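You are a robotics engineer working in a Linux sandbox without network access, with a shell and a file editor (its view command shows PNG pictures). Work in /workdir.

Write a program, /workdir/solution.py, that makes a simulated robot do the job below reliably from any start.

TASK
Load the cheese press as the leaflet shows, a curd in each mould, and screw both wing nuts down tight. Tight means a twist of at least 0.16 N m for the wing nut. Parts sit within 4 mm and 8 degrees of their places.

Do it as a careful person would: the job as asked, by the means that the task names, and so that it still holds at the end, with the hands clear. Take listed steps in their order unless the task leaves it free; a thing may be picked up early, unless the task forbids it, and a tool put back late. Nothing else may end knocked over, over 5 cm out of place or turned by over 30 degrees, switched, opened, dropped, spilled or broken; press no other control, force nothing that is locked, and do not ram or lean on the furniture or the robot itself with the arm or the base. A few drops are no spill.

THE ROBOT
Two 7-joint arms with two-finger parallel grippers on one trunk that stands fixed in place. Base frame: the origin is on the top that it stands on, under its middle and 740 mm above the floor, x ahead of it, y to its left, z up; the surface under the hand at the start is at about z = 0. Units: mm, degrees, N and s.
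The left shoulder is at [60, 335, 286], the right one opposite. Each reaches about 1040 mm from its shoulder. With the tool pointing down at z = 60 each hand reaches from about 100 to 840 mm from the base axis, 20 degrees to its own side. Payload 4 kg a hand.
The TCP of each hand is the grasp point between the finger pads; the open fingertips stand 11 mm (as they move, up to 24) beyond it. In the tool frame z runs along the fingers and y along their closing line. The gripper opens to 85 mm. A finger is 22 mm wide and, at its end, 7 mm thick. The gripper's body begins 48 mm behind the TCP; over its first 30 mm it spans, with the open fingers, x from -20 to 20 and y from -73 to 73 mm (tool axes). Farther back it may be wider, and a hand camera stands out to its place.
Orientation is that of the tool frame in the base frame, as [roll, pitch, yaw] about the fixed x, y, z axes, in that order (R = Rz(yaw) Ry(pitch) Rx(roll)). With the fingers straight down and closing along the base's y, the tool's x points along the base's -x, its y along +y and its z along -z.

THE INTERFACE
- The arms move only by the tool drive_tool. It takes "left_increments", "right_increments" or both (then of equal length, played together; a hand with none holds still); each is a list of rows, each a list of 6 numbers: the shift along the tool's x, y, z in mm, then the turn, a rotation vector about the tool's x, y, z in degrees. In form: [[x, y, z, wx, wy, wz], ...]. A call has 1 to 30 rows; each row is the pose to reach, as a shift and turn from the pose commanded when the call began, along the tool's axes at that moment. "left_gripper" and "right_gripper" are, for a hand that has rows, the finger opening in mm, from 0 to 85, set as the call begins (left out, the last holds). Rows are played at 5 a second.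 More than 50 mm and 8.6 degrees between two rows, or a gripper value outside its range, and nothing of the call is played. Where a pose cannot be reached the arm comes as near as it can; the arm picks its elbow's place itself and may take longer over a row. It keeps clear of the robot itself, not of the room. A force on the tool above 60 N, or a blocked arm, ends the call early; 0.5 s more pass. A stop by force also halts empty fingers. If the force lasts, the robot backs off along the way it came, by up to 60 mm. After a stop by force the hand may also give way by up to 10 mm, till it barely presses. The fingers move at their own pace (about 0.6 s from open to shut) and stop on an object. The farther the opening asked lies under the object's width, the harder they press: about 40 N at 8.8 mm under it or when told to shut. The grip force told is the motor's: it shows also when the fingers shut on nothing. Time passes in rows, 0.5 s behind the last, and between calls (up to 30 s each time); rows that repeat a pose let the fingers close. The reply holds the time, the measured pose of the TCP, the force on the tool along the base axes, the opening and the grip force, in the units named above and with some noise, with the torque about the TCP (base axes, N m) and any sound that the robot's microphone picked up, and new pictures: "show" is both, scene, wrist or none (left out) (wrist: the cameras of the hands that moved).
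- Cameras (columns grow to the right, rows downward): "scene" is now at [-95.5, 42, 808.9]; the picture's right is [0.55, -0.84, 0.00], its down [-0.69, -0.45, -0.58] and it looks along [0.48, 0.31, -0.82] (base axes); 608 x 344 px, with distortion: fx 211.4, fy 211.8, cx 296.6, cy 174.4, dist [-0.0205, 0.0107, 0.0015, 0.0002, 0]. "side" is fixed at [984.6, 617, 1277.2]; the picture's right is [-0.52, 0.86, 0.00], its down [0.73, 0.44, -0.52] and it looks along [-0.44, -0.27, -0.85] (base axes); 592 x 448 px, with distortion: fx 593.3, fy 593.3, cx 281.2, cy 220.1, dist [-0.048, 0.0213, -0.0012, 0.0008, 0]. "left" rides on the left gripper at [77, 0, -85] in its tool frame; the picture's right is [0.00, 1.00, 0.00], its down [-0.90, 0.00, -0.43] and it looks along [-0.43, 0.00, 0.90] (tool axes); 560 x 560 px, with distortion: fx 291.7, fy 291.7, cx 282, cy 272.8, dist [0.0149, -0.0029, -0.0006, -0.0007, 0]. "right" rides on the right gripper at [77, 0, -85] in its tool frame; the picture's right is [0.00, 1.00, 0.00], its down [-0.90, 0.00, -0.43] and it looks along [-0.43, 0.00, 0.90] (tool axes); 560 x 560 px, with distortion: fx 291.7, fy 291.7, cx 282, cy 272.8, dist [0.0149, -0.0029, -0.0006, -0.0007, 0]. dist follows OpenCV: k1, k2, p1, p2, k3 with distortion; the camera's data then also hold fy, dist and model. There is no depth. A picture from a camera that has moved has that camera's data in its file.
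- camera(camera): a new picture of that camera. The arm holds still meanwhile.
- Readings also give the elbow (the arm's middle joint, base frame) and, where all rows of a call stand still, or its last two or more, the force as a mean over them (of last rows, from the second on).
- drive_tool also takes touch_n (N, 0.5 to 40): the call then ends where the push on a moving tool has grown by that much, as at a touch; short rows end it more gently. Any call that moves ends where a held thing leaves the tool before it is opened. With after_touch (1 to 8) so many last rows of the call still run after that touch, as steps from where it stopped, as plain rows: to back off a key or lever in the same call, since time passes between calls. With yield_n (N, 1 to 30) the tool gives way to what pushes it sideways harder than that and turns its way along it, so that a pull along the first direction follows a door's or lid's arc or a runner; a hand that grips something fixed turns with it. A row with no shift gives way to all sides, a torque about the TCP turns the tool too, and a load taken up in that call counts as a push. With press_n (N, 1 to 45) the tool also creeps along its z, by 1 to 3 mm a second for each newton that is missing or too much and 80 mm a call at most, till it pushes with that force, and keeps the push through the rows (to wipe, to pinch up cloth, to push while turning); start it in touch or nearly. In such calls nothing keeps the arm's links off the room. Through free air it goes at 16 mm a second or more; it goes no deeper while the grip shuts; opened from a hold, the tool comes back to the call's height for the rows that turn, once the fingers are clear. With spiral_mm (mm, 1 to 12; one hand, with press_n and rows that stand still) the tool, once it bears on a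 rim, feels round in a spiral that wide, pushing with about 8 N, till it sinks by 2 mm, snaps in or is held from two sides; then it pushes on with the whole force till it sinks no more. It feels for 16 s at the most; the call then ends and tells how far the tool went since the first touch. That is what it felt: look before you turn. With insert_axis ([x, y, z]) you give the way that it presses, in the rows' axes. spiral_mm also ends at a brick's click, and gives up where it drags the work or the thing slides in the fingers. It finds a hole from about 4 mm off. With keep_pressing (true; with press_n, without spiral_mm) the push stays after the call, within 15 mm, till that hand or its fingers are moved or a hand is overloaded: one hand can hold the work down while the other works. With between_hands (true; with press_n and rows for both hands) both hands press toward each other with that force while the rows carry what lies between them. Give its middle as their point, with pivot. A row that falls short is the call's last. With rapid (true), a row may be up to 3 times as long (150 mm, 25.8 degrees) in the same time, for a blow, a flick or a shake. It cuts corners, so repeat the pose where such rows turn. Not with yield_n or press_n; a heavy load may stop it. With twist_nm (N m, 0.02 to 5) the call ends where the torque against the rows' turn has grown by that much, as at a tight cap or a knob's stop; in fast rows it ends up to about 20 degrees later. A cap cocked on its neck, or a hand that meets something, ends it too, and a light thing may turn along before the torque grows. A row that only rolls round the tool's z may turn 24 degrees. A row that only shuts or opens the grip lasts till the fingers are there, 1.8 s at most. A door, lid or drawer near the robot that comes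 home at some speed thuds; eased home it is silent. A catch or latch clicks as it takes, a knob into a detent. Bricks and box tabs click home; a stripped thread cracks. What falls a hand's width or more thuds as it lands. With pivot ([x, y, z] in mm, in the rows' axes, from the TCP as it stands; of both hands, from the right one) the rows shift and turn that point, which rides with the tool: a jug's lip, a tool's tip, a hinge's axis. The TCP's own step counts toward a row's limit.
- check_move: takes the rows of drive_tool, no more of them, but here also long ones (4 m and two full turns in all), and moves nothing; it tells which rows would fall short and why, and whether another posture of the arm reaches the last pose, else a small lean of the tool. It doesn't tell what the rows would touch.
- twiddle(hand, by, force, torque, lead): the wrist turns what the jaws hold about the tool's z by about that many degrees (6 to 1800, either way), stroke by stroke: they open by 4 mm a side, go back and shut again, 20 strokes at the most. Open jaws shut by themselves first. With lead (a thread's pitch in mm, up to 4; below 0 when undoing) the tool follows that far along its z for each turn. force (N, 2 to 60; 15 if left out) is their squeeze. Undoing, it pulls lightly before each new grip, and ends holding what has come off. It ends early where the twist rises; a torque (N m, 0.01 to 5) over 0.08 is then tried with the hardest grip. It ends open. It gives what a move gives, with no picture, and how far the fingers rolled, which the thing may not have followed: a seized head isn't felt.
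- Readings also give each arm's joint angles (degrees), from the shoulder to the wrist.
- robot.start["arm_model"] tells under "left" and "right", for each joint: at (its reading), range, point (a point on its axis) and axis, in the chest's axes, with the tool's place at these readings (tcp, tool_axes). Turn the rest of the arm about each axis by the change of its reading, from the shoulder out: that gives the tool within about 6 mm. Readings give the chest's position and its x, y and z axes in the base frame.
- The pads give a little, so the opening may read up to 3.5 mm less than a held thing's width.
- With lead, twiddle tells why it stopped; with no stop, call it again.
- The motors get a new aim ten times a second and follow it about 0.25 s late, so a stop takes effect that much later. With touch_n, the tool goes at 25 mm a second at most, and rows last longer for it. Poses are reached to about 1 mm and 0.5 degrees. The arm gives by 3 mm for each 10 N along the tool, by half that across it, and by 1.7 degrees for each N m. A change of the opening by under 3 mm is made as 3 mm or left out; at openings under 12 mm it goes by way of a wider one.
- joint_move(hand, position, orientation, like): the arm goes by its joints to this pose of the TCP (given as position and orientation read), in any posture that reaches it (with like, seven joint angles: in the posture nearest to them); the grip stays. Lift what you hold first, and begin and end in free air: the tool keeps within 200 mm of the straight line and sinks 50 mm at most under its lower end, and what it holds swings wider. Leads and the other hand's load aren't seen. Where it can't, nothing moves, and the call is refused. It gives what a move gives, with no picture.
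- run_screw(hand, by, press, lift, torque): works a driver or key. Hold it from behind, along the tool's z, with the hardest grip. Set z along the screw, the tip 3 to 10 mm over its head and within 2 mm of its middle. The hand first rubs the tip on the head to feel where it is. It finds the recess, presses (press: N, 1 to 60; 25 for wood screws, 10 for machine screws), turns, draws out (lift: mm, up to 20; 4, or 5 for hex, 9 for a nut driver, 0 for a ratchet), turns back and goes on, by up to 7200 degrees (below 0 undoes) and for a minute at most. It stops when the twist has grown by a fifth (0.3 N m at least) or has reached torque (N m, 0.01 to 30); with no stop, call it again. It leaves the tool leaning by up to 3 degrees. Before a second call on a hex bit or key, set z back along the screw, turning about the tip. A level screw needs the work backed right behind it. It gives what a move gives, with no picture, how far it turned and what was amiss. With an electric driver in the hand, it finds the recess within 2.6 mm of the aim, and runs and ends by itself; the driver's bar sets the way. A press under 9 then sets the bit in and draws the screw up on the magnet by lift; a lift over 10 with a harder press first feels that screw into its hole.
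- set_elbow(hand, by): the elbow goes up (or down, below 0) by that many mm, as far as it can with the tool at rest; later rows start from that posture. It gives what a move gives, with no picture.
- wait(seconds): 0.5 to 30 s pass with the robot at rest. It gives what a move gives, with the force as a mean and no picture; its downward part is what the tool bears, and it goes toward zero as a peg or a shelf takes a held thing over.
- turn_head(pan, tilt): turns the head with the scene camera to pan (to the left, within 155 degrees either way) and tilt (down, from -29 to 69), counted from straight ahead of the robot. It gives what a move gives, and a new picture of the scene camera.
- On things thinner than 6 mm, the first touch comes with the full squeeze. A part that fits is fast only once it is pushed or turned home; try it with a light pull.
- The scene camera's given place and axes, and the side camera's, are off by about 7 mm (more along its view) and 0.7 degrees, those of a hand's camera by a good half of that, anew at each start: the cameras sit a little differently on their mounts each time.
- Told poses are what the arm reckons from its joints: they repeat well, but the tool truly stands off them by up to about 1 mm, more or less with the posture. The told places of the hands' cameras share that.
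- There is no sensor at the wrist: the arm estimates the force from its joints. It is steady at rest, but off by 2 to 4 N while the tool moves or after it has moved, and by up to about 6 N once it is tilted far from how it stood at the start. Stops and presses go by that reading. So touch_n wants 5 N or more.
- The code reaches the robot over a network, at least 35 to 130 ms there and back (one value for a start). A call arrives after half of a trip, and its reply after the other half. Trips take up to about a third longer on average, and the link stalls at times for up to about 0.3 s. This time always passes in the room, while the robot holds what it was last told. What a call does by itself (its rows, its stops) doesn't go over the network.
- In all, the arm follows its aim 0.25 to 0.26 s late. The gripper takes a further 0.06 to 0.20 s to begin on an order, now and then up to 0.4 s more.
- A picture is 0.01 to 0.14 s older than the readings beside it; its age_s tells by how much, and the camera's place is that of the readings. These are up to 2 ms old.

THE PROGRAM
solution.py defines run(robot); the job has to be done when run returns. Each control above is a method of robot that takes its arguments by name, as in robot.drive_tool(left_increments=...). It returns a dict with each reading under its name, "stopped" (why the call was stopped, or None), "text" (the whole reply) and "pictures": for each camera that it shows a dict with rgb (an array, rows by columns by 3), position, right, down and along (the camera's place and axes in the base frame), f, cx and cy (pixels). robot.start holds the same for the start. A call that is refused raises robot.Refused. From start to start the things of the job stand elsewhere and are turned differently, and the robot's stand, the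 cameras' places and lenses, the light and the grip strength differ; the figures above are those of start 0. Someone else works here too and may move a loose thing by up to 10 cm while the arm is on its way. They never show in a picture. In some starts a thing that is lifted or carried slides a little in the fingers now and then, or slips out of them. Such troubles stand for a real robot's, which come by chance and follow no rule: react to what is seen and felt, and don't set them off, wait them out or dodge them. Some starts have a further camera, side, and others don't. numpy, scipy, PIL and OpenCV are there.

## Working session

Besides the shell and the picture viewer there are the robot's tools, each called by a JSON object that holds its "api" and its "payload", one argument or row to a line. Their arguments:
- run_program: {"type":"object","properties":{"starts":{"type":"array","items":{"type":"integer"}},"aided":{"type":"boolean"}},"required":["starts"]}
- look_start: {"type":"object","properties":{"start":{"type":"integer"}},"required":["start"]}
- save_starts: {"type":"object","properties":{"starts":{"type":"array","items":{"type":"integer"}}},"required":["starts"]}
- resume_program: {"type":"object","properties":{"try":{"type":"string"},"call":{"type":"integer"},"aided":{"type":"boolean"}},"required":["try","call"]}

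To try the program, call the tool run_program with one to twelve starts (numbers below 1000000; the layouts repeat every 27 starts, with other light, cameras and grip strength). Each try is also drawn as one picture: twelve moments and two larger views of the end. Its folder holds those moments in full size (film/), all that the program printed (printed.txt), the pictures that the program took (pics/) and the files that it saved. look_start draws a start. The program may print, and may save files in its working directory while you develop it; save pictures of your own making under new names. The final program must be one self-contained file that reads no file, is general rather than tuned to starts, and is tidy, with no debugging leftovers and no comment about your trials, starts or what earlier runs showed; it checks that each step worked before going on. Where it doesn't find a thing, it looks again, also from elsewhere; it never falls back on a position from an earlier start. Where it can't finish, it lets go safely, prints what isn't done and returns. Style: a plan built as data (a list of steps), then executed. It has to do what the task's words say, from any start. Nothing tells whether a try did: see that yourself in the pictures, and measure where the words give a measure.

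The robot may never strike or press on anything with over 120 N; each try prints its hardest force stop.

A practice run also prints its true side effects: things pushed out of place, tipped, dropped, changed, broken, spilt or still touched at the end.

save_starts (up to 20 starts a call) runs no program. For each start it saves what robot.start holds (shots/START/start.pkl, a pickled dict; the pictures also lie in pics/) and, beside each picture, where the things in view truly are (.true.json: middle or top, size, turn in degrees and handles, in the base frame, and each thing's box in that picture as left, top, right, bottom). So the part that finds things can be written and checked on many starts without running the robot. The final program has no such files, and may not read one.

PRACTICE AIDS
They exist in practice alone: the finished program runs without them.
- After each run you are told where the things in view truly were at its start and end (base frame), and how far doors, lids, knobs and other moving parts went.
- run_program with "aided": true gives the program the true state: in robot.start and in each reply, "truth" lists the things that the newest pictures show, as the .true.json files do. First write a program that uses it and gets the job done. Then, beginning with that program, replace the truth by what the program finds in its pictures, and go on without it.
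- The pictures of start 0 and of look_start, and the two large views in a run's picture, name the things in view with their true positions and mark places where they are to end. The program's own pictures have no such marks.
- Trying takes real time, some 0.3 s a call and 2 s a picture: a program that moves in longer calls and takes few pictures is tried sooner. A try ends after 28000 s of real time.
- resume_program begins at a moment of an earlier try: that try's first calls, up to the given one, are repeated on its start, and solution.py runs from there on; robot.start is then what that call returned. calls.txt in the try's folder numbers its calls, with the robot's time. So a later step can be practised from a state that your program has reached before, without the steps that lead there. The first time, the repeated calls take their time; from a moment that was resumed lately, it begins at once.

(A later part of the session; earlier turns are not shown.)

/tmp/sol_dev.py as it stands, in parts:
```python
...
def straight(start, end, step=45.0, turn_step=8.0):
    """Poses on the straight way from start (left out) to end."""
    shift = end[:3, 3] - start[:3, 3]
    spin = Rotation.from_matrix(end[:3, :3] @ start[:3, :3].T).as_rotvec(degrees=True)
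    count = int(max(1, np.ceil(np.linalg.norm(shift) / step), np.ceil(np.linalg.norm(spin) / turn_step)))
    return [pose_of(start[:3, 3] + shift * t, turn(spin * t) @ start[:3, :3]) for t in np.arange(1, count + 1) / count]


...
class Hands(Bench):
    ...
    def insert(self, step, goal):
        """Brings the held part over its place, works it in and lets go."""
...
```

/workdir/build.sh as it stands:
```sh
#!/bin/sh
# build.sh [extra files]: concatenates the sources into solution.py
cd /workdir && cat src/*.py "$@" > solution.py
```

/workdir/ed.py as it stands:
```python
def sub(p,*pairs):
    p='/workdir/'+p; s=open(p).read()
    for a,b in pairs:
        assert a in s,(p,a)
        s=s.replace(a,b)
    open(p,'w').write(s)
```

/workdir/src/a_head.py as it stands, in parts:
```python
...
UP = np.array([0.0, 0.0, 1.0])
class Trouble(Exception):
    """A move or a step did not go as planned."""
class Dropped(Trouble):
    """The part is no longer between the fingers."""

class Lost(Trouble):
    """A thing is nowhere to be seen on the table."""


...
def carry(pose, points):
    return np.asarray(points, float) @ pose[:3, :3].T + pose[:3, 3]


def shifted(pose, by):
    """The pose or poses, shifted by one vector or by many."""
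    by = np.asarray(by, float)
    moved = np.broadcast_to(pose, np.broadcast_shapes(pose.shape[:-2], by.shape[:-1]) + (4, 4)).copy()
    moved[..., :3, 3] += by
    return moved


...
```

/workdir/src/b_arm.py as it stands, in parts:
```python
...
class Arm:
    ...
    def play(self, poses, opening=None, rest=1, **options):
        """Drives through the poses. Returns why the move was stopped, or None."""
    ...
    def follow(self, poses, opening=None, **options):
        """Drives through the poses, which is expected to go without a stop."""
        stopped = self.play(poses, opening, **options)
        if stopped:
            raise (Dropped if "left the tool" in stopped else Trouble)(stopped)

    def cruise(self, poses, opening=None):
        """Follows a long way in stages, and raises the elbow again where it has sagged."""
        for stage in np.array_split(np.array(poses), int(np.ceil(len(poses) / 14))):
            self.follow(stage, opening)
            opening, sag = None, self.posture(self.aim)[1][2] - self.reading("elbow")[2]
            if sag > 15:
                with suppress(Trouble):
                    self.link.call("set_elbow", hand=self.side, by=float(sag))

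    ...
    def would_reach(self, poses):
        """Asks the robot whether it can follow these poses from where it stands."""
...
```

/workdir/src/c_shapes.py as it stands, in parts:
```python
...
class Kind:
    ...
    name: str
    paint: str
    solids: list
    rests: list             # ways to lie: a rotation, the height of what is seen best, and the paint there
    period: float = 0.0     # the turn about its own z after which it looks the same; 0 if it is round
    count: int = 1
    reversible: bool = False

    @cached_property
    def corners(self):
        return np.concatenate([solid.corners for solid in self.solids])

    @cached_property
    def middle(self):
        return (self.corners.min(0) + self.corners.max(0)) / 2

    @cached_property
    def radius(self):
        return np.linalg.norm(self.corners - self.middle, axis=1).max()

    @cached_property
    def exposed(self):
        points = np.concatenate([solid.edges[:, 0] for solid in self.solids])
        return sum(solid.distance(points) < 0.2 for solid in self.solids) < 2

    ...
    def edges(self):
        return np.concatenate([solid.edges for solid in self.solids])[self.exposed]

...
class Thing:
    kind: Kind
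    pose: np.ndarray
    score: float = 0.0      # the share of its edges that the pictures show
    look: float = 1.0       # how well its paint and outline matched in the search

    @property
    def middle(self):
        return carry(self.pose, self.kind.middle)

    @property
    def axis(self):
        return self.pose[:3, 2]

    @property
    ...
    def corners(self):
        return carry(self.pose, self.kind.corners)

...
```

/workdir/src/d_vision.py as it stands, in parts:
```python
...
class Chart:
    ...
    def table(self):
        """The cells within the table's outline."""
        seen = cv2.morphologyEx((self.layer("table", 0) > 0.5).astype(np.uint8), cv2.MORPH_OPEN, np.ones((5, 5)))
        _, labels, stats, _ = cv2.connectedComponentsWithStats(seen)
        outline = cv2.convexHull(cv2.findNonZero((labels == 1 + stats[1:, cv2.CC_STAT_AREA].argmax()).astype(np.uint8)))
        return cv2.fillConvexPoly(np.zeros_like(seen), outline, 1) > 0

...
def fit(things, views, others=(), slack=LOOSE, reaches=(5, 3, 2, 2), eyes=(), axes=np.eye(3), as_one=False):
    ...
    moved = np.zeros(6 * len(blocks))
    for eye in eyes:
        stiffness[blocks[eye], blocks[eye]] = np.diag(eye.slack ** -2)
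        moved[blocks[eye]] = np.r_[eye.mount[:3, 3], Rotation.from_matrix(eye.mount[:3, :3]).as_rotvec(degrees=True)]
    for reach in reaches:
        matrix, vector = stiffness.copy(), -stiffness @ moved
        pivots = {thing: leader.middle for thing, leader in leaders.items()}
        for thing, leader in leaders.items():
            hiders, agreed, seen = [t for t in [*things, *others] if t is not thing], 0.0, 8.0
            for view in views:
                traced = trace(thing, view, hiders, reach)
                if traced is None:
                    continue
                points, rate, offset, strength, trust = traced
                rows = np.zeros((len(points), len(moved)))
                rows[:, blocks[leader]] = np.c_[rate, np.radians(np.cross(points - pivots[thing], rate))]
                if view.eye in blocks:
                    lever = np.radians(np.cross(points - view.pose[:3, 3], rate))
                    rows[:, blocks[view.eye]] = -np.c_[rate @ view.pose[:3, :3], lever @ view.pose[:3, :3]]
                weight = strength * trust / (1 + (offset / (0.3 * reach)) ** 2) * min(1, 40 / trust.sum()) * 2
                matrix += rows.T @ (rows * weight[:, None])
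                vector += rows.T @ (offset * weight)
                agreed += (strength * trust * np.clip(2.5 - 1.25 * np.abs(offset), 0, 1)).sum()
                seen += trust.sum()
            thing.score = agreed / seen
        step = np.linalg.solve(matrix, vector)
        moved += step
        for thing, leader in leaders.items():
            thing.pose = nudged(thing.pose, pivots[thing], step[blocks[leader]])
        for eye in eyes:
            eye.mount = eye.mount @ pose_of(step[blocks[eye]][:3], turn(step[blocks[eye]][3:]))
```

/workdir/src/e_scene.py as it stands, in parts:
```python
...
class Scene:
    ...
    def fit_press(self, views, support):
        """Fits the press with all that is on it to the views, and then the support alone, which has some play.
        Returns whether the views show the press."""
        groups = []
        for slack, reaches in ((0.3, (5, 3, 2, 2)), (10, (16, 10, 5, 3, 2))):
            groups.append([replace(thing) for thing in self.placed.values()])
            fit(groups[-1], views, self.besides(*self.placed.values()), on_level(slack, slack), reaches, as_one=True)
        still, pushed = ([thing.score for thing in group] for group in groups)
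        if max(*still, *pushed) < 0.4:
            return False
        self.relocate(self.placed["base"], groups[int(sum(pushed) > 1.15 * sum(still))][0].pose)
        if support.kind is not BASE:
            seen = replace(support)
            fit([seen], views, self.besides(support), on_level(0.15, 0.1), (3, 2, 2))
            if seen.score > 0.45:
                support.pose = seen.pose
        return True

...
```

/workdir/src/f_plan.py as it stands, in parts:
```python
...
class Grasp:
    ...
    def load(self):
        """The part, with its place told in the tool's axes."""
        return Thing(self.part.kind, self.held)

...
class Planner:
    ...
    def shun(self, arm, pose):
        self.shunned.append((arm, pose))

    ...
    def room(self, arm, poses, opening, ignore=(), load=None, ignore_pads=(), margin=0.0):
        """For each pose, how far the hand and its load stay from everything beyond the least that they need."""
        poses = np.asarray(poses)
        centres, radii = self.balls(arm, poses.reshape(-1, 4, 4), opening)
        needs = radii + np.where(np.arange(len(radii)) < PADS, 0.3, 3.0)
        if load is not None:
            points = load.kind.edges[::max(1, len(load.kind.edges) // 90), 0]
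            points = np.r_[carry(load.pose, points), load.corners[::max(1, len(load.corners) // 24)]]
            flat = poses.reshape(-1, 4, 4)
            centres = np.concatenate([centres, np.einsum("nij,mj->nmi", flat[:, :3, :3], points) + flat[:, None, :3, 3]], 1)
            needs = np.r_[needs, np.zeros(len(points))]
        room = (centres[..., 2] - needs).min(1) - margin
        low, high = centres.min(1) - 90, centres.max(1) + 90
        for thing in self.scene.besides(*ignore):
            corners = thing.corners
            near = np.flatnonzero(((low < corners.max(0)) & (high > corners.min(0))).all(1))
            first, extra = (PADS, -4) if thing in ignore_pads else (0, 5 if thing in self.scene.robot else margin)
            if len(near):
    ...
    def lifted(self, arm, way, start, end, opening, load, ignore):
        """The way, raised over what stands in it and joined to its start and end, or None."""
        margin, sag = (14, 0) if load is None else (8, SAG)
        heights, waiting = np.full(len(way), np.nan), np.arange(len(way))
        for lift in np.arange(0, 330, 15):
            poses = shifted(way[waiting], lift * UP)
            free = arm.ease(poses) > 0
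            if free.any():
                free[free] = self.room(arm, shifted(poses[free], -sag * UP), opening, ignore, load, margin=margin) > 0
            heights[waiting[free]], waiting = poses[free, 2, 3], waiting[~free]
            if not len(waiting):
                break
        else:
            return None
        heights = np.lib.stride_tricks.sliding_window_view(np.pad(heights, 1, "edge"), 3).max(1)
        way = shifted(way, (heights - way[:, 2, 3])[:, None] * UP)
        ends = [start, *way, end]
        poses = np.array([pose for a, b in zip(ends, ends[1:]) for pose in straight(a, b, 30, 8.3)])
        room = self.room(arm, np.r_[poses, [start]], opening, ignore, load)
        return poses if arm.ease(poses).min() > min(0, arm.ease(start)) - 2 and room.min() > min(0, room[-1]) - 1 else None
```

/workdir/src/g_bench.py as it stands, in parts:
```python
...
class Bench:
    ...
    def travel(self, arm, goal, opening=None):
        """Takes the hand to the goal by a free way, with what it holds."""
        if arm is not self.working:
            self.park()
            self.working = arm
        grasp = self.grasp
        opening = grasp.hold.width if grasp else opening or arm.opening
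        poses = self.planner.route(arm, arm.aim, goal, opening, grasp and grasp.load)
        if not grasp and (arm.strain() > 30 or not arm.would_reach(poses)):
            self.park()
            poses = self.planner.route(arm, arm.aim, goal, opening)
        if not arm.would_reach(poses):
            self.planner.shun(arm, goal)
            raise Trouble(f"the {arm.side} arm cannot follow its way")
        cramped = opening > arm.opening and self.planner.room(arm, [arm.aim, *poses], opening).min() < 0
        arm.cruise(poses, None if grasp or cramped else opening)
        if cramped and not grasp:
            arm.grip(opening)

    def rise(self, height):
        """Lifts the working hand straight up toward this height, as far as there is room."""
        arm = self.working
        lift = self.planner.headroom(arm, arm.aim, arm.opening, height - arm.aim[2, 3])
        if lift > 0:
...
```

```bash
cd /workdir && cat lg.sh tr.py st.py && grep -n "the bar" -A16 runs/024_start53/log.txt | cut -c1-200 | head -40
```

```text
#!/bin/sh
# lg.sh run from to [grep]
awk "/$2/{p=1} p&&/$3/{exit} p" runs/$1/log.txt | grep -E "${4:-.}" | sed -E 's/^\[([0-9]*) (p[0-9]*) [0-9]*s\]/\1\2/; s/ +/ /g; s/stopped in row//; s/the force on the tool changed by as.* z/touch/' | cut -c1-170
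import pickle,sys,numpy as np
T=pickle.load(open(f'runs/{sys.argv[1]}/trail.pkl','rb')); s=sys.argv[2]
for i in range(int(sys.argv[3]),int(sys.argv[4])+1):
    t=T[i-1]
    if s+'_position' in t and t['name']!='camera': print(i,{k[:5]:v for k,v in t['args'].items()} if t['name']=='drive_tool' else t['name'],t[s+'_position'],t[s+'_orientation'],t[s+'_ft_force'],t[s+'_wrist_torque'],t[s+'_gripper_width'],(t['stopped'] or '')[15:18])
from dev import *
import pickle
KINDS={k.name:k for k in NAMES.values()}
class Run:
    def __init__(s,run):
        s.run='runs/'+run if '/' not in run else run
        s.S=pickle.load(open(s.run+'/states.pkl','rb'))
        s.files=[f for f in sorted(glob.glob(s.run+'/pics/*.png'),key=lambda f:int(f.split('/')[-1].split('_')[0])) if not f.split('/')[-1].startswith('000')]
        s.eyes=new_eyes(); s.by={x['pic']:x for x in s.S}
        n=[x['pic'] for x in s.S if x['by'][0]=='round_of_views'][:26:2]
        for p in n: s.view(p)
    def view(s,pic):
        x=s.by[pic]; f=s.files[pic-1]; assert x['side'] in f,(f,x['side'])
        eye=s.eyes[x['side']]; eye.mount=x['mount'].copy(); v=View(picture(f),eye,x['tool']); v.x=x
        if x['held']: v.load=[Thing(KINDS[x['held'][0]],x['tool']@x['held'][1])]
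        return v
    def scene(s,pic):
        sc=Scene([np.array([60,335,286.]),np.array([60,-335,286.])])
        for k,p,n in s.by[pic]['things']:
            t=Thing(KINDS[k],p.copy()); sc.things.append(t)
            if n: sc.placed[n]=t
        sc.margin=np.full((500,375),100,np.float32)
        return sc
    def true(s,pic,thing):
        c=[t for t in s.by[pic]['truth'] if NAMES[t['name']] is thing.kind]
        return min(c,key=lambda t:np.linalg.norm(thing.middle-t['centre'])) if c else None
def overlay(v,things,others,centre,half,size=560,reach=3):
    uv,l=v.project(centre); sc=size/(2*half)
    im=cv2.resize(v.rgb[...,::-1].copy(),None,fx=sc,fy=sc,interpolation=cv2.INTER_CUBIC)
    for t in things:
        tr=trace(t,v,[o for o in [*things,*others] if o is not t],reach)
        if tr is None: continue
        for (u,w),o,s in zip(v.project(tr[0])[0],tr[2],tr[3]):
            c=(128,128,128) if s<.3 else (0,255,0) if abs(o)<.7 else (0,0,255) if o>0 else (255,0,0)
            cv2.circle(im,(int(((u+.5)*sc-.5)*8),int(((w+.5)*sc-.5)*8)),10,c,-1,shift=3)
    return cv2.getRectSubPix(im,(size,size),tuple(map(float,(uv+.5)*sc-.5)))
def ortho(v,pose,z,xr,yr,s=6):
    X,Y=np.meshgrid(np.arange(xr[0],xr[1],1/s),np.arange(yr[1],yr[0],-1/s))
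    im=sample(v.rgb,v.project(carry(pose,np.stack([X,Y,X*0+z],-1)))[0])[...,::-1].copy()
    for x in range(xr[0],xr[1],5):
        cv2.line(im,(int((x-xr[0])*s),0),(int((x-xr[0])*s),6),(0,255,255))
        if x%10==0: cv2.putText(im,str(x),(int((x-xr[0])*s)-8,18),0,.4,(0,255,255))
    for y in range(yr[0],yr[1],5):
        cv2.line(im,(0,int((yr[1]-y)*s)),(6,int((yr[1]-y)*s)),(0,255,255))
        if y%10==0: cv2.putText(im,str(y),(8,int((yr[1]-y)*s)+4),0,.4,(0,255,255))
    return im
87:[281 p52 459s] ===== fit the bar
88-[281 p52 459s] plan right [ 654.2 -411.4   10. ] tilt 0 hl [-34.6   0. ] final hl [-13.7   0. ] 0.49
89-[286 p53 466s]  refine pressing bar 0.80 [0.5 0.1 0. ] tilt 0.00 err [-0.3 -0.3  0. ] ttilt 0 dyaw 0.5
90-[288 p54 468s]  refine pressing bar 0.77 [ 0.3 -0.2  0. ] tilt 0.00 err [ 0.  -0.5  0. ] ttilt 0 dyaw 0.5
91-[293 p54 474s]  picked w 36.00 F 29.60 strain 12.40
92:[297 p54 481s] PRINT fit the bar: the right arm fell short by 7 mm
93:[304 p54 492s] ===== fit the bar
94-[304 p54 492s] plan right [ 419.8 -450.5   10. ] tilt 0 hl [-30. -12.] final hl [-13.7 -12. ] 0.71
95-[308 p55 494s]  refine pressing bar 0.73 [-0.5 -0.2  0. ] tilt 0.00 err [-0.7  0.3  0. ] ttilt 0 dyaw 0.0
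96-[310 p56 496s]  refine pressing bar 0.72 [-0.2 -0.2  0. ] tilt 0.00 err [-0.9  0.3  0. ] ttilt 0 dyaw 0.1
97-[319 p56 505s]  picked w 36.00 F 28.10 strain 11.60
98-[324 p57 512s]  hold 0.64 0.66 0.62 0.00 d [0.  0.3 0. ] rot [0.  0.4 0. ] err [-1.   0.5  0.3] ttilt 0 dyaw 0.4
99-[324 p57 512s]  press False 0.00/0.00 0.00/0.00 press base d [0. 0.] err [-0.8 -0.3  0. ] ttilt 0 dyaw 0.3
100:[324 p57 512s] PRINT fit the bar: the press base is not where it was
101-[345 p60 542s]  search press base 3 160 (array([ 348.2, -248.2,  108.5]), 0, np.float64(0.89), 0.35, 'err [-0.8 -0.2  0. ] ttilt 0 dyaw 0.2')
102-[365 p65 560s]  search press base 8 330 (array([ 348.2, -248.2,  108.5]), 0, np.float64(0.91), 0.38, 'err [-0.8 -0.2  0. ] ttilt 0 dyaw 0.2')
103:[365 p65 560s] ===== fit the bar
104-[365 p65 560s] plan right [478.5  30.7  10. ] tilt 0 hl [14.9  0. ] final hl [-13.8   0. ] 0.44
105-[370 p66 568s]  refine pressing bar 0.81 [1.2 0.1 0. ] tilt 0.00 err [-0.4 -0.2  0. ] ttilt 0 dyaw -0.3
106-[372 p67 570s]  refine pressing bar 0.76 [0.2 0.1 0. ] tilt 0.00 err [-0.1 -0.1  0. ] ttilt 0 dyaw -0.3
107-[381 p67 579s]  picked w 36.00 F 28.00 strain 4.50
108-[386 p68 588s]  hold 0.79 0.81 0.80 0.00 d [ 0.   0.8 -0. ] rot [0.  0.2 0. ] err [-0.5 -0.9  0.4] ttilt 0 dyaw 0.1
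109-[386 p68 588s]  press True 0.83/0.83 0.84/0.84 press base d [-0.1 -0.2] err [-1.  -0.4  0. ] ttilt 0 dyaw 0.1
110-[391 p68 597s]   stop stopped in row 22 (right hand): the force on the tool changed by as mu z [350.4, 178.7]
111-[392 p68 598s]   stop stopped in row 4 (right hand): the force on the tool changed by as muc z [350.4, 178.7]
112-[392 p68 598s]  lower {'slowly': 10} 10.96 F [-0.1, 2.2, 0.7]
113-[395 p69 602s]  press True 0.92/3.35 0.92/3.35 press base d [-0. -0.] err [-1.  -0.4  0. ] ttilt 0 dyaw 0.2
114-[395 p69 602s]  seated 1 0.48 [ 0.9 -0.9  0. ] err [ -0.1  -2.3 -12. ] ttilt 4 dyaw 0.3
115-[403 p71 608s]  press True 0.94/4.09 0.94/4.09 press base d [ 0.3 -0.1] err [-0.7 -0.6  0. ] ttilt 0 dyaw 0.2
116-[403 p71 608s]  seated 3 0.37 [ 0.6 -0.5  0. ] err [ -0.1  -2.1 -12. ] ttilt 4 dyaw 0.1
117-[403 p71 608s]  askew 0.49 [-0.1  1.5  8.6] 6.98
118-[416 p74 620s]  search pressing bar 3 160 (array([ 348.6, -247.8,  163.1]), 4, np.float64(0.88), np.float64(0.73), 'err [-0.4 -0.8  0.1] ttilt 4 dyaw -0.1')
119:[416 p74 620s] PRINT fit the bar: it does not sit at its place
120:[416 p74 620s] ===== fit the bar
121-[416 p74 620s] plan left [ 348.6 -247.8  163.1] tilt 4 hl [-14.1   7.6] final hl [-13.8  12. ] 0.06
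122-[426 p75 654s]  refine pressing bar 0.88 [-1.2 -0.2  0.8] tilt 3.95 err [-1.6 -1.   1. ] ttilt 4 dyaw -0.1
123-[428 p76 656s]  refine pressing bar 0.85 [ 0.2 -0.2 -0.1] tilt 4.04 err [-1.5 -1.1  1.2] ttilt 4 dyaw -0.1
124-[435 p76 664s]  picked w 36.00 F 27.30 strain 7.40
125:[436 p76 665s] PRINT fit the bar: the left arm fell short by 25 mm
126:[444 p76 679s] ===== fit the bar
```

```bash
cd /workdir && python3 tr.py 024_start53 right 290 302 2>&1 | cut -c1-220; python3 tr.py 024_start53 left 290 302 2>&1 | cut -c1-220
```

```text
290 {} [654.7, -412.3, 50.6] [-179.8, 0.3, -34.8] [-0.9, 1.0, -0.2] [-0.12, -0.1, -0.06] 51.6 
291 {} [654.7, -411.1, 50.8] [-179.9, -0.2, -34.4] [0.6, 1.0, -0.9] [-0.09, 0.1, 0.02] 51.6 
292 {'touch': 7.0} [654.5, -411.3, 25.7] [-179.9, -0.1, -34.4] [0.7, 1.1, -1.4] [-0.1, 0.12, 0.12] 51.6 
293 {'right': 26.0} [654.6, -411.4, 25.8] [180.0, -0.2, -34.4] [0.6, 1.3, -0.1] [-0.18, 0.07, 0.12] 36.0 
294 {} [654.3, -411.1, 51.2] [-179.9, -0.1, -34.4] [0.9, 1.1, -2.5] [-0.11, 0.13, -0.02] 36.0 
296 {} [597.9, -358.1, 239.2] [180.0, 0.1, -30.4] [1.2, 1.1, -1.9] [-0.15, 0.26, 0.03] 36.0 
297 {} [484.1, -286.8, 208.5] [-179.9, -0.5, -22.1] [10.8, -2.4, 4.3] [-0.07, 0.26, 0.03] 36.0 
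299 {} [481.8, -347.8, 120.1] [-179.9, -0.1, -9.5] [-0.5, 1.7, 3.7] [-0.2, 0.13, 0.0] 36.0 
301 {} [419.5, -451.0, 50.5] [179.7, 0.1, -30.2] [-1.2, 0.4, -1.4] [-0.19, -0.21, -0.07] 36.0 
302 {'touch': 7.0} [419.8, -450.4, 25.8] [179.7, -0.1, -30.0] [-1.9, 2.6, 1.8] [-0.48, -0.46, 0.1] 36.0 
290 {} [279.8, 549.2, 350.4] [-180.0, -0.2, 14.8] [0.8, 0.1, 0.5] [0.01, 0.22, 0.06] 57.7 
291 {} [279.8, 549.2, 350.4] [-180.0, -0.2, 14.8] [0.9, 0.1, 0.5] [0.01, 0.21, 0.06] 57.7 
292 {'touch': 7.0} [279.8, 549.2, 350.4] [-180.0, -0.2, 14.8] [0.9, 0.1, 0.4] [0.01, 0.22, 0.06] 57.7 
293 {'right': 26.0} [279.8, 549.2, 350.4] [-180.0, -0.2, 14.8] [0.9, 0.0, 0.5] [0.02, 0.23, 0.06] 57.7 
294 {} [279.8, 549.2, 350.4] [-180.0, -0.2, 14.8] [0.9, 0.0, 0.4] [0.02, 0.23, 0.06] 57.7 
296 {} [279.8, 549.2, 350.5] [-180.0, -0.2, 14.8] [0.9, 0.0, 0.5] [0.01, 0.23, 0.05] 57.7 
297 {} [279.7, 549.2, 350.4] [-180.0, -0.2, 14.8] [0.9, 0.0, 0.5] [0.03, 0.23, 0.07] 57.7 
299 {} [279.8, 549.2, 350.4] [-180.0, -0.2, 14.8] [0.9, 0.0, 0.4] [0.01, 0.23, 0.05] 57.7 
301 {} [279.7, 549.2, 350.5] [-180.0, -0.2, 14.8] [0.9, 0.0, 0.5] [0.02, 0.21, 0.07] 57.7 
302 {'touch': 7.0} [279.8, 549.2, 350.4] [-180.0, -0.2, 14.8] [0.9, 0.0, 0.4] [0.01, 0.21, 0.05] 57.7 
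```

```bash
cd /workdir && cat dev.py sv.py ex.py; ls runs | tail -40 | tr '\n' ' '; nproc; free -m
```

```text
import glob,json,sys,time,types,numpy as np,cv2
np.set_printoptions(suppress=True,precision=2,linewidth=200)
src=''.join(open(f).read() for f in sorted(glob.glob('/workdir/src/*.py')))
open('/tmp/sol_dev.py','w').write(src); sys.path.insert(0,'/tmp')
from sol_dev import *
import sol_dev as S
from cam import hcat,vcat
NAMES={'cheese follower':FOLLOWER,'cheese mould':MOULD,'cheese press base':BASE,'coil spring':SPRING,'fresh curd':CURD,'leaflet':LEAFLET,'pressing bar':BAR,'thick washer':WASHER,'whey tray':TRAY,'wing nut':NUT,'slate board':SLATE,'peg board':PEG_BOARD}
def picture(f):
    d=json.load(open(f.replace('.png','.json'))); d['rgb']=cv2.imread(f)[...,::-1]; return d
def new_eyes(): return {'left':Eye(3,.4),'right':Eye(3,.4),'scene':Eye(7,.7)}
def load(run,eyes=None,first=1,last=10**6):
    eyes=eyes or new_eyes(); V=[]
    for f in sorted(glob.glob(f'{run}/pics/*.png'),key=lambda f:int(f.split('/')[-1].split('_')[0])):
        n,c=f.split('/')[-1][:-4].split('_')
        if first<=int(n)<=last and c in eyes:
            v=View(picture(f),eyes[c],np.eye(4) if c!='scene' else None); v.file=f; v.cam=c; v.n=int(n); V.append(v)
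    return eyes,V
def truth(run):
    out=[]
    for t in json.load(open(run+'/survey.json'))['truth']:
        k=NAMES[t['name']]; R=turn([90,0,0]) if k is NUT else ON_SIDE if t['tilt']==90 else UPRIGHT
        th=Thing(k,k.resting(R,*t['centre'][:2],t['yaw'],t['foot_top_z'][0])); th.t=t; out.append(th)
    return out
def draw(view,things,scale=1,col=(0,255,0),reach=None):
    im=cv2.resize(view.rgb[...,::-1].copy(),None,fx=scale,fy=scale,interpolation=cv2.INTER_CUBIC)
    for t in things:
        tr=trace(t,view,[o for o in things if o is not t],reach or 2)
        if tr is None: continue
        for (u,v),o,s in zip(view.project(tr[0])[0],tr[2],tr[3]):
            c=col if (s>.5 and abs(o)<1.2) else (0,0,255)
            cv2.circle(im,(int(((u+.5)*scale-.5)*8),int(((v+.5)*scale-.5)*8)),4 if scale>1 else 1,c,-1,shift=3)
    return im
def crop(view,things,thing,size=250,half=None):
    uv,l=view.project(thing.middle); h=half or max(20,int(thing.kind.radius*1.3*view.lens[0,0]/l[2])); s=size/(2*h)
    return cv2.getRectSubPix(draw(view,things,s),(size,size),tuple(map(float,(uv+.5)*s-.5)))
from dev import *
import pickle,os
def survey_set(run):
    run='runs/'+run if '/' not in run else run
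    files=[f for f in sorted(glob.glob(run+'/pics/*.png'),key=lambda f:int(f.split('/')[-1].split('_')[0])) if not f.split('/')[-1].startswith('000')]
    if os.path.exists(run+'/survey.json'): T=json.load(open(run+'/survey.json'))['truth']; n=len(files)
    else:
        St=[x for x in pickle.load(open(run+'/states.pkl','rb')) if 'survey' in x['by']]; n=St[-1]['pic']
        T=list({(t['name'],*np.round(np.array(t['centre'])/6)):t for x in St for t in x['truth']}.values())
    eyes=new_eyes(); V=[]
    for f in files[:n]:
        c=f[:-4].split('_')[-1]
        if c in eyes: V.append(View(picture(f),eyes[c],np.eye(4) if c!='scene' else None))
    return eyes,V,T
RUNS=[r for r in sorted(glob.glob('runs/0*')) if (os.path.exists(r+'/survey.json') or os.path.exists(r+'/states.pkl')) and r>'runs/019' and len(glob.glob(r+'/pics/*.png'))>14]
SH=[np.array([60,335,286.]),np.array([60,-335,286.])]
if __name__=='__main__':
  for r in [r for r in RUNS if any(a in r for a in sys.argv[1:])]:
    try: eyes,V,T=survey_set(r)
    except Exception as e: print(r,'skip',repr(e)[:40]); continue
    sc=Scene(SH); t0=time.time(); sc.take_stock(V,eyes.values()); out=[]
    for th in sc.things:
        c=[t for t in T if NAMES[t['name']] is th.kind]
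        if not c: out.append(f'{th.kind.name}?{th.middle[:2].round()}{bearing(th.pose[:3,0]):.0f} s{th.score:.2f} l{th.look:.2f}') if th.kind is LEAFLET else 0; continue
        e=min(np.linalg.norm(th.middle[:2]-t['centre'][:2]) for t in c)
        if e>3 or th.kind is LEAFLET: out.append(f'{th.kind.name} e{e:.0f} s{th.score:.2f} l{th.look:.2f}')
    print(r[5:],len(V),f'{time.time()-t0:.0f}s',[k.name for k in NAMES.values() if len(sc.of(k))<k.count] or '',*out,flush=True)
import glob,cv2,numpy as np,re
D={}
for f in glob.glob('shots/*/pics/000_*.png')+glob.glob('runs/*/pics/000_*.png'):
    s=int(re.findall(r'(\d+)/pics',f)[0]); c=f[:-4].split('_')[-1]
    im=cv2.imread(f,0); h=im.shape[0]
    g=im[:330] if c in('left','right') else im
    noise=np.median(np.abs(g.astype(np.float32)-cv2.GaussianBlur(g.astype(np.float32),(0,0),1.5)))
    D[s,c]=(np.median(g),(g>250).mean(),noise)
for c in('left','right','scene','side'):
    v=np.array([D[k] for k in D if k[1]==c]); print(c,len(v),np.percentile(v[:,0],[0,2,10,50,90,98,100]).round(),np.percentile(v[:,2],[0,50,90,100]).round(1))
print([(k,int(v[0]),round(float(v[1]),2)) for k,v in sorted(D.items()) if v[0]>195 or v[0]<95 or v[1]>.08])
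018_start18 018_start5 019_start27 019_start28 019_start29 019_start30 019_start31 019_start32 019_start33 019_start34 019_start35 019_start36 019_start37 019_start38 020_start0 020_start10 020_start2 021_start1 021_start3 021_start4 021_start7 022_start39 022_start4 022_start40 022_start41 022_start42 022_start7 023_start55 023_start59 023_start65 024_start44 024_start45 024_start46 024_start47 024_start48 024_start51 024_start53 024_start60 030_start45 031_start45 2
               total        used        free      shared  buff/cache   available
Mem:            3984         355        3492          13         370        3629
Swap:              0           0           0
```

```bash
cd /workdir && cat > /tmp/e.py <<'EOF'
from ed import sub
sub('src/c_shapes.py',
('''    @cached_property
    def edge_tones(self):''','''    @cached_property
    def feelers(self):
        """Points on its edges and all over its underside, too close together for a rod to pass between them."""
        spans = zip(self.corners.min(0)[:2], self.corners.max(0)[:2])
        underside = [(x, y, 0) for x, y in product(*(np.linspace(a, b, int((b - a) / 14) + 2)[1:-1] for a, b in spans))]
        return np.r_[self.edges[::max(1, len(self.edges) // 90), 0], self.corners[::max(1, len(self.corners) // 24)], underside]

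    @cached_property
    def edge_tones(self):'''),
('''    look: float = 1.0       # how well its paint and outline matched in the search
''','''    look: float = 1.0       # how well its paint and outline matched in the search
    sight: float = 0.0      # how many points on its edges the pictures could show
'''))
sub('src/d_vision.py',
('''            hiders, agreed, seen = [t for t in [*things, *others] if t is not thing], 0.0, 8.0''',
 '''            hiders, agreed, thing.sight = [t for t in [*things, *others] if t is not thing], 0.0, 0.0'''),
('''                seen += trust.sum()
            thing.score = agreed / seen''','''                thing.sight += trust.sum()
            thing.score = agreed / (thing.sight + 8)'''),
('''        _, labels, stats, _ = cv2.connectedComponentsWithStats(seen)
''','''        if not seen.any():
            return np.ones_like(seen, bool)
        _, labels, stats, _ = cv2.connectedComponentsWithStats(seen)
'''))
sub('src/e_scene.py',
('''        Returns whether the views show the press."""''','''        Returns False if the views should show the press and don't."""'''),
('''        if max(*still, *pushed) < 0.4:
            return False''','''        if max(*still, *pushed) < 0.4:
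            return max(thing.sight for thing in groups[0]) < 25'''))
sub('src/f_plan.py',
('''            points = load.kind.edges[::max(1, len(load.kind.edges) // 90), 0]
            points = np.r_[carry(load.pose, points), load.corners[::max(1, len(load.corners) // 24)]]
            flat = poses.reshape(-1, 4, 4)
''','''            points, flat = carry(load.pose, load.kind.feelers), poses.reshape(-1, 4, 4)
'''),
('''        way = shifted(way, (heights - way[:, 2, 3])[:, None] * UP)''',
'''        if load is not None:
            heights = np.minimum(np.maximum.accumulate(heights), np.maximum.accumulate(heights[::-1])[::-1])
        way = shifted(way, (heights - way[:, 2, 3])[:, None] * UP)'''))
sub('src/b_arm.py',
('''        """Follows a long way in stages, and raises the elbow again where it has sagged."""
        for stage in np.array_split(np.array(poses), int(np.ceil(len(poses) / 14))):
            self.follow(stage, opening)
''','''        """Follows a long way in stages, and raises the elbow again where it has sagged. Backs off if it is held up."""
        way = np.array([self.aim, *poses])
        for stage in np.array_split(way[1:], int(np.ceil(len(poses) / 14))):
            stopped = self.play(stage, opening)
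            if stopped and "left the tool" in stopped:
                raise Dropped(stopped)
            if stopped:
                here = (np.abs(way - self.pose) @ [100, 100, 100, 1]).sum(1).argmin()
                self.play([self.aim, *way[max(0, here - 2):here + 1][::-1]])
                raise Blocked(stopped)
'''))
sub('src/a_head.py',
('''class Lost(Trouble):''','''class Blocked(Trouble):
    """An arm cannot follow its way."""


class Lost(Trouble):'''))
sub('src/g_bench.py',
('''        if not arm.would_reach(poses):
            self.planner.shun(arm, goal)
            raise Trouble(f"the {arm.side} arm cannot follow its way")
        cramped = opening > arm.opening and self.planner.room(arm, [arm.aim, *poses], opening).min() < 0
        arm.cruise(poses, None if grasp or cramped else opening)
''','''        cramped = opening > arm.opening and self.planner.room(arm, [arm.aim, *poses], opening).min() < 0
        try:
            if not arm.would_reach(poses):
                raise Blocked(f"the {arm.side} arm cannot follow its way")
            arm.cruise(poses, None if grasp or cramped else opening)
        except Blocked:
            self.planner.shun(arm, goal)
            raise
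'''))
EOF
python3 - <<'EOF'
import sys; sys.path.insert(0,'/workdir'); exec(open('/tmp/e.py').read())
EOF
cat tp1.py | head -50; (timeout 500 python3 tp1.py 26 6 2>&1 | cut -c1-200 | tail -40)
```

```text
from dev import *
import pickle
def layout(s):
    T={}
    fs=glob.glob(f'shots/{s}/pics/*.true.json')
    for t in [t for f in fs for t in json.load(open(f))['things']]+[t for f in glob.glob(f'runs/019_start{s+27}/survey.json') for t in json.load(open(f))['truth']]: T[t['name'],tuple(t['centre'])]=t
    out=[]
    for t in T.values():
        k=NAMES[t['name']]; R=turn([90,0,0]) if k is NUT else ON_SIDE if t['tilt']==90 else UPRIGHT
        z=max(0,t['foot_top_z'][0]) if t['tilt'] in(0,90) else 8
        out.append(Thing(k,k.resting(R,*t['centre'][:2],t['yaw'],z)))
    return out
def world(s):
    rob=types.SimpleNamespace(start=pickle.load(open(f'shots/{s}/start.pkl','rb')),Refused=Exception)
    link=Link(rob); arms=[Arm(link,x) for x in('left','right')]
    sc=Scene([a.shoulder for a in arms]); sc.things=layout(s)
    hull=cv2.convexHull(np.concatenate([t.corners[:,:2] for t in sc.things]).astype(np.float32))
    im=np.zeros((500,400),np.uint8); cv2.fillConvexPoly(im,((hull+[200,1000])/4).astype(np.int32),1)
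    d=4*(cv2.distanceTransform(im,cv2.DIST_L2,5)-cv2.distanceTransform(1-im,cv2.DIST_L2,5))+70
    sc.on_table=lambda P:sample(d,(P[...,:2]+[200,1000])/4)
    sc.placed['base']=sc.of(BASE)[0]
    return sc,arms,Planner(sc,arms)
if __name__=='__main__':
  for s in map(int,sys.argv[1:]):
    sc,arms,pl=world(s); t0=time.time(); out=[]; tr=0
    for step in [s for s in PLAN if s.action=="fit"]:
        o=''
        for k in range(4):
            c=pl.choose(step,sc.loose(step.kind))
            if c is None: o+='FAIL'; part=sc.loose(step.kind)[0]; break
            g=c.grasp; part=g.part; a=g.arm; lean=heading_and_lean(g.pose)[1]; t1=time.time()
            try:
                pl.route(a,a.parking,shifted(g.pose,HOVER*UP),g.opening)
                r=pl.route(a,shifted(g.pose,20*UP),shifted(c.goal,(step.entry-step.fall+25 if c.final else 20)*UP),g.hold.width,Thing(part.kind,g.held),[part]); 
                h=max(carry(p@g.held,part.kind.corners)[:,2].min() for p in r)-(step.entry+25+pl.seat(step)[2,3] if c.final else 87)
            except Trouble: h=999
            tr+=time.time()-t1
            o+=a.side[0].upper()+(f'{lean:.0f}' if abs(lean)>1 else '')+(f'^{h:.0f}' if h>45 else '')
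            if c.final: o+=f'({c.cost:.0f})' if c.cost>3.5 else ''; break
            o+='>'; l=c.goal@g.held; part.pose=part.kind.resting(UPRIGHT,*carry(l,part.kind.middle)[:2],bearing(l[:3,0])) if l[2,2]>.5 else l
        part.pose=pl.seat(step); sc.placed[step.name]=part; out.append(step.kind.name.split()[-1][:2]+':'+o)
    print(s,f'{time.time()-t0:.0f}s/{tr:.0f}',*out,flush=True)
26 14s/3 tr:L^141 mo:R mo:R12 cu:R24 cu:L24 fo:R fo:R ba:R sp:R sp:R wa:R wa:R24 nu:L-45>R nu:L45^90>L
6 16s/2 tr:L12 mo:R12 mo:L cu:R cu:L fo:L fo:R12 ba:R-35>L12 sp:L12 sp:R-12 wa:L wa:L12 nu:L-45>R nu:L-45>R
```

```bash
cd /workdir && python3 - <<'EOF'
from ed import sub
sub('src/b_arm.py',('self.play([self.aim, *way[max(0, here - 2):here + 1][::-1]])','self.play(straight(self.aim, way[max(0, here - 2)], 15), touch_n=15)'))
EOF
./build.sh hook.py && python3 -c "import solution"
```

```text
(no output)
```

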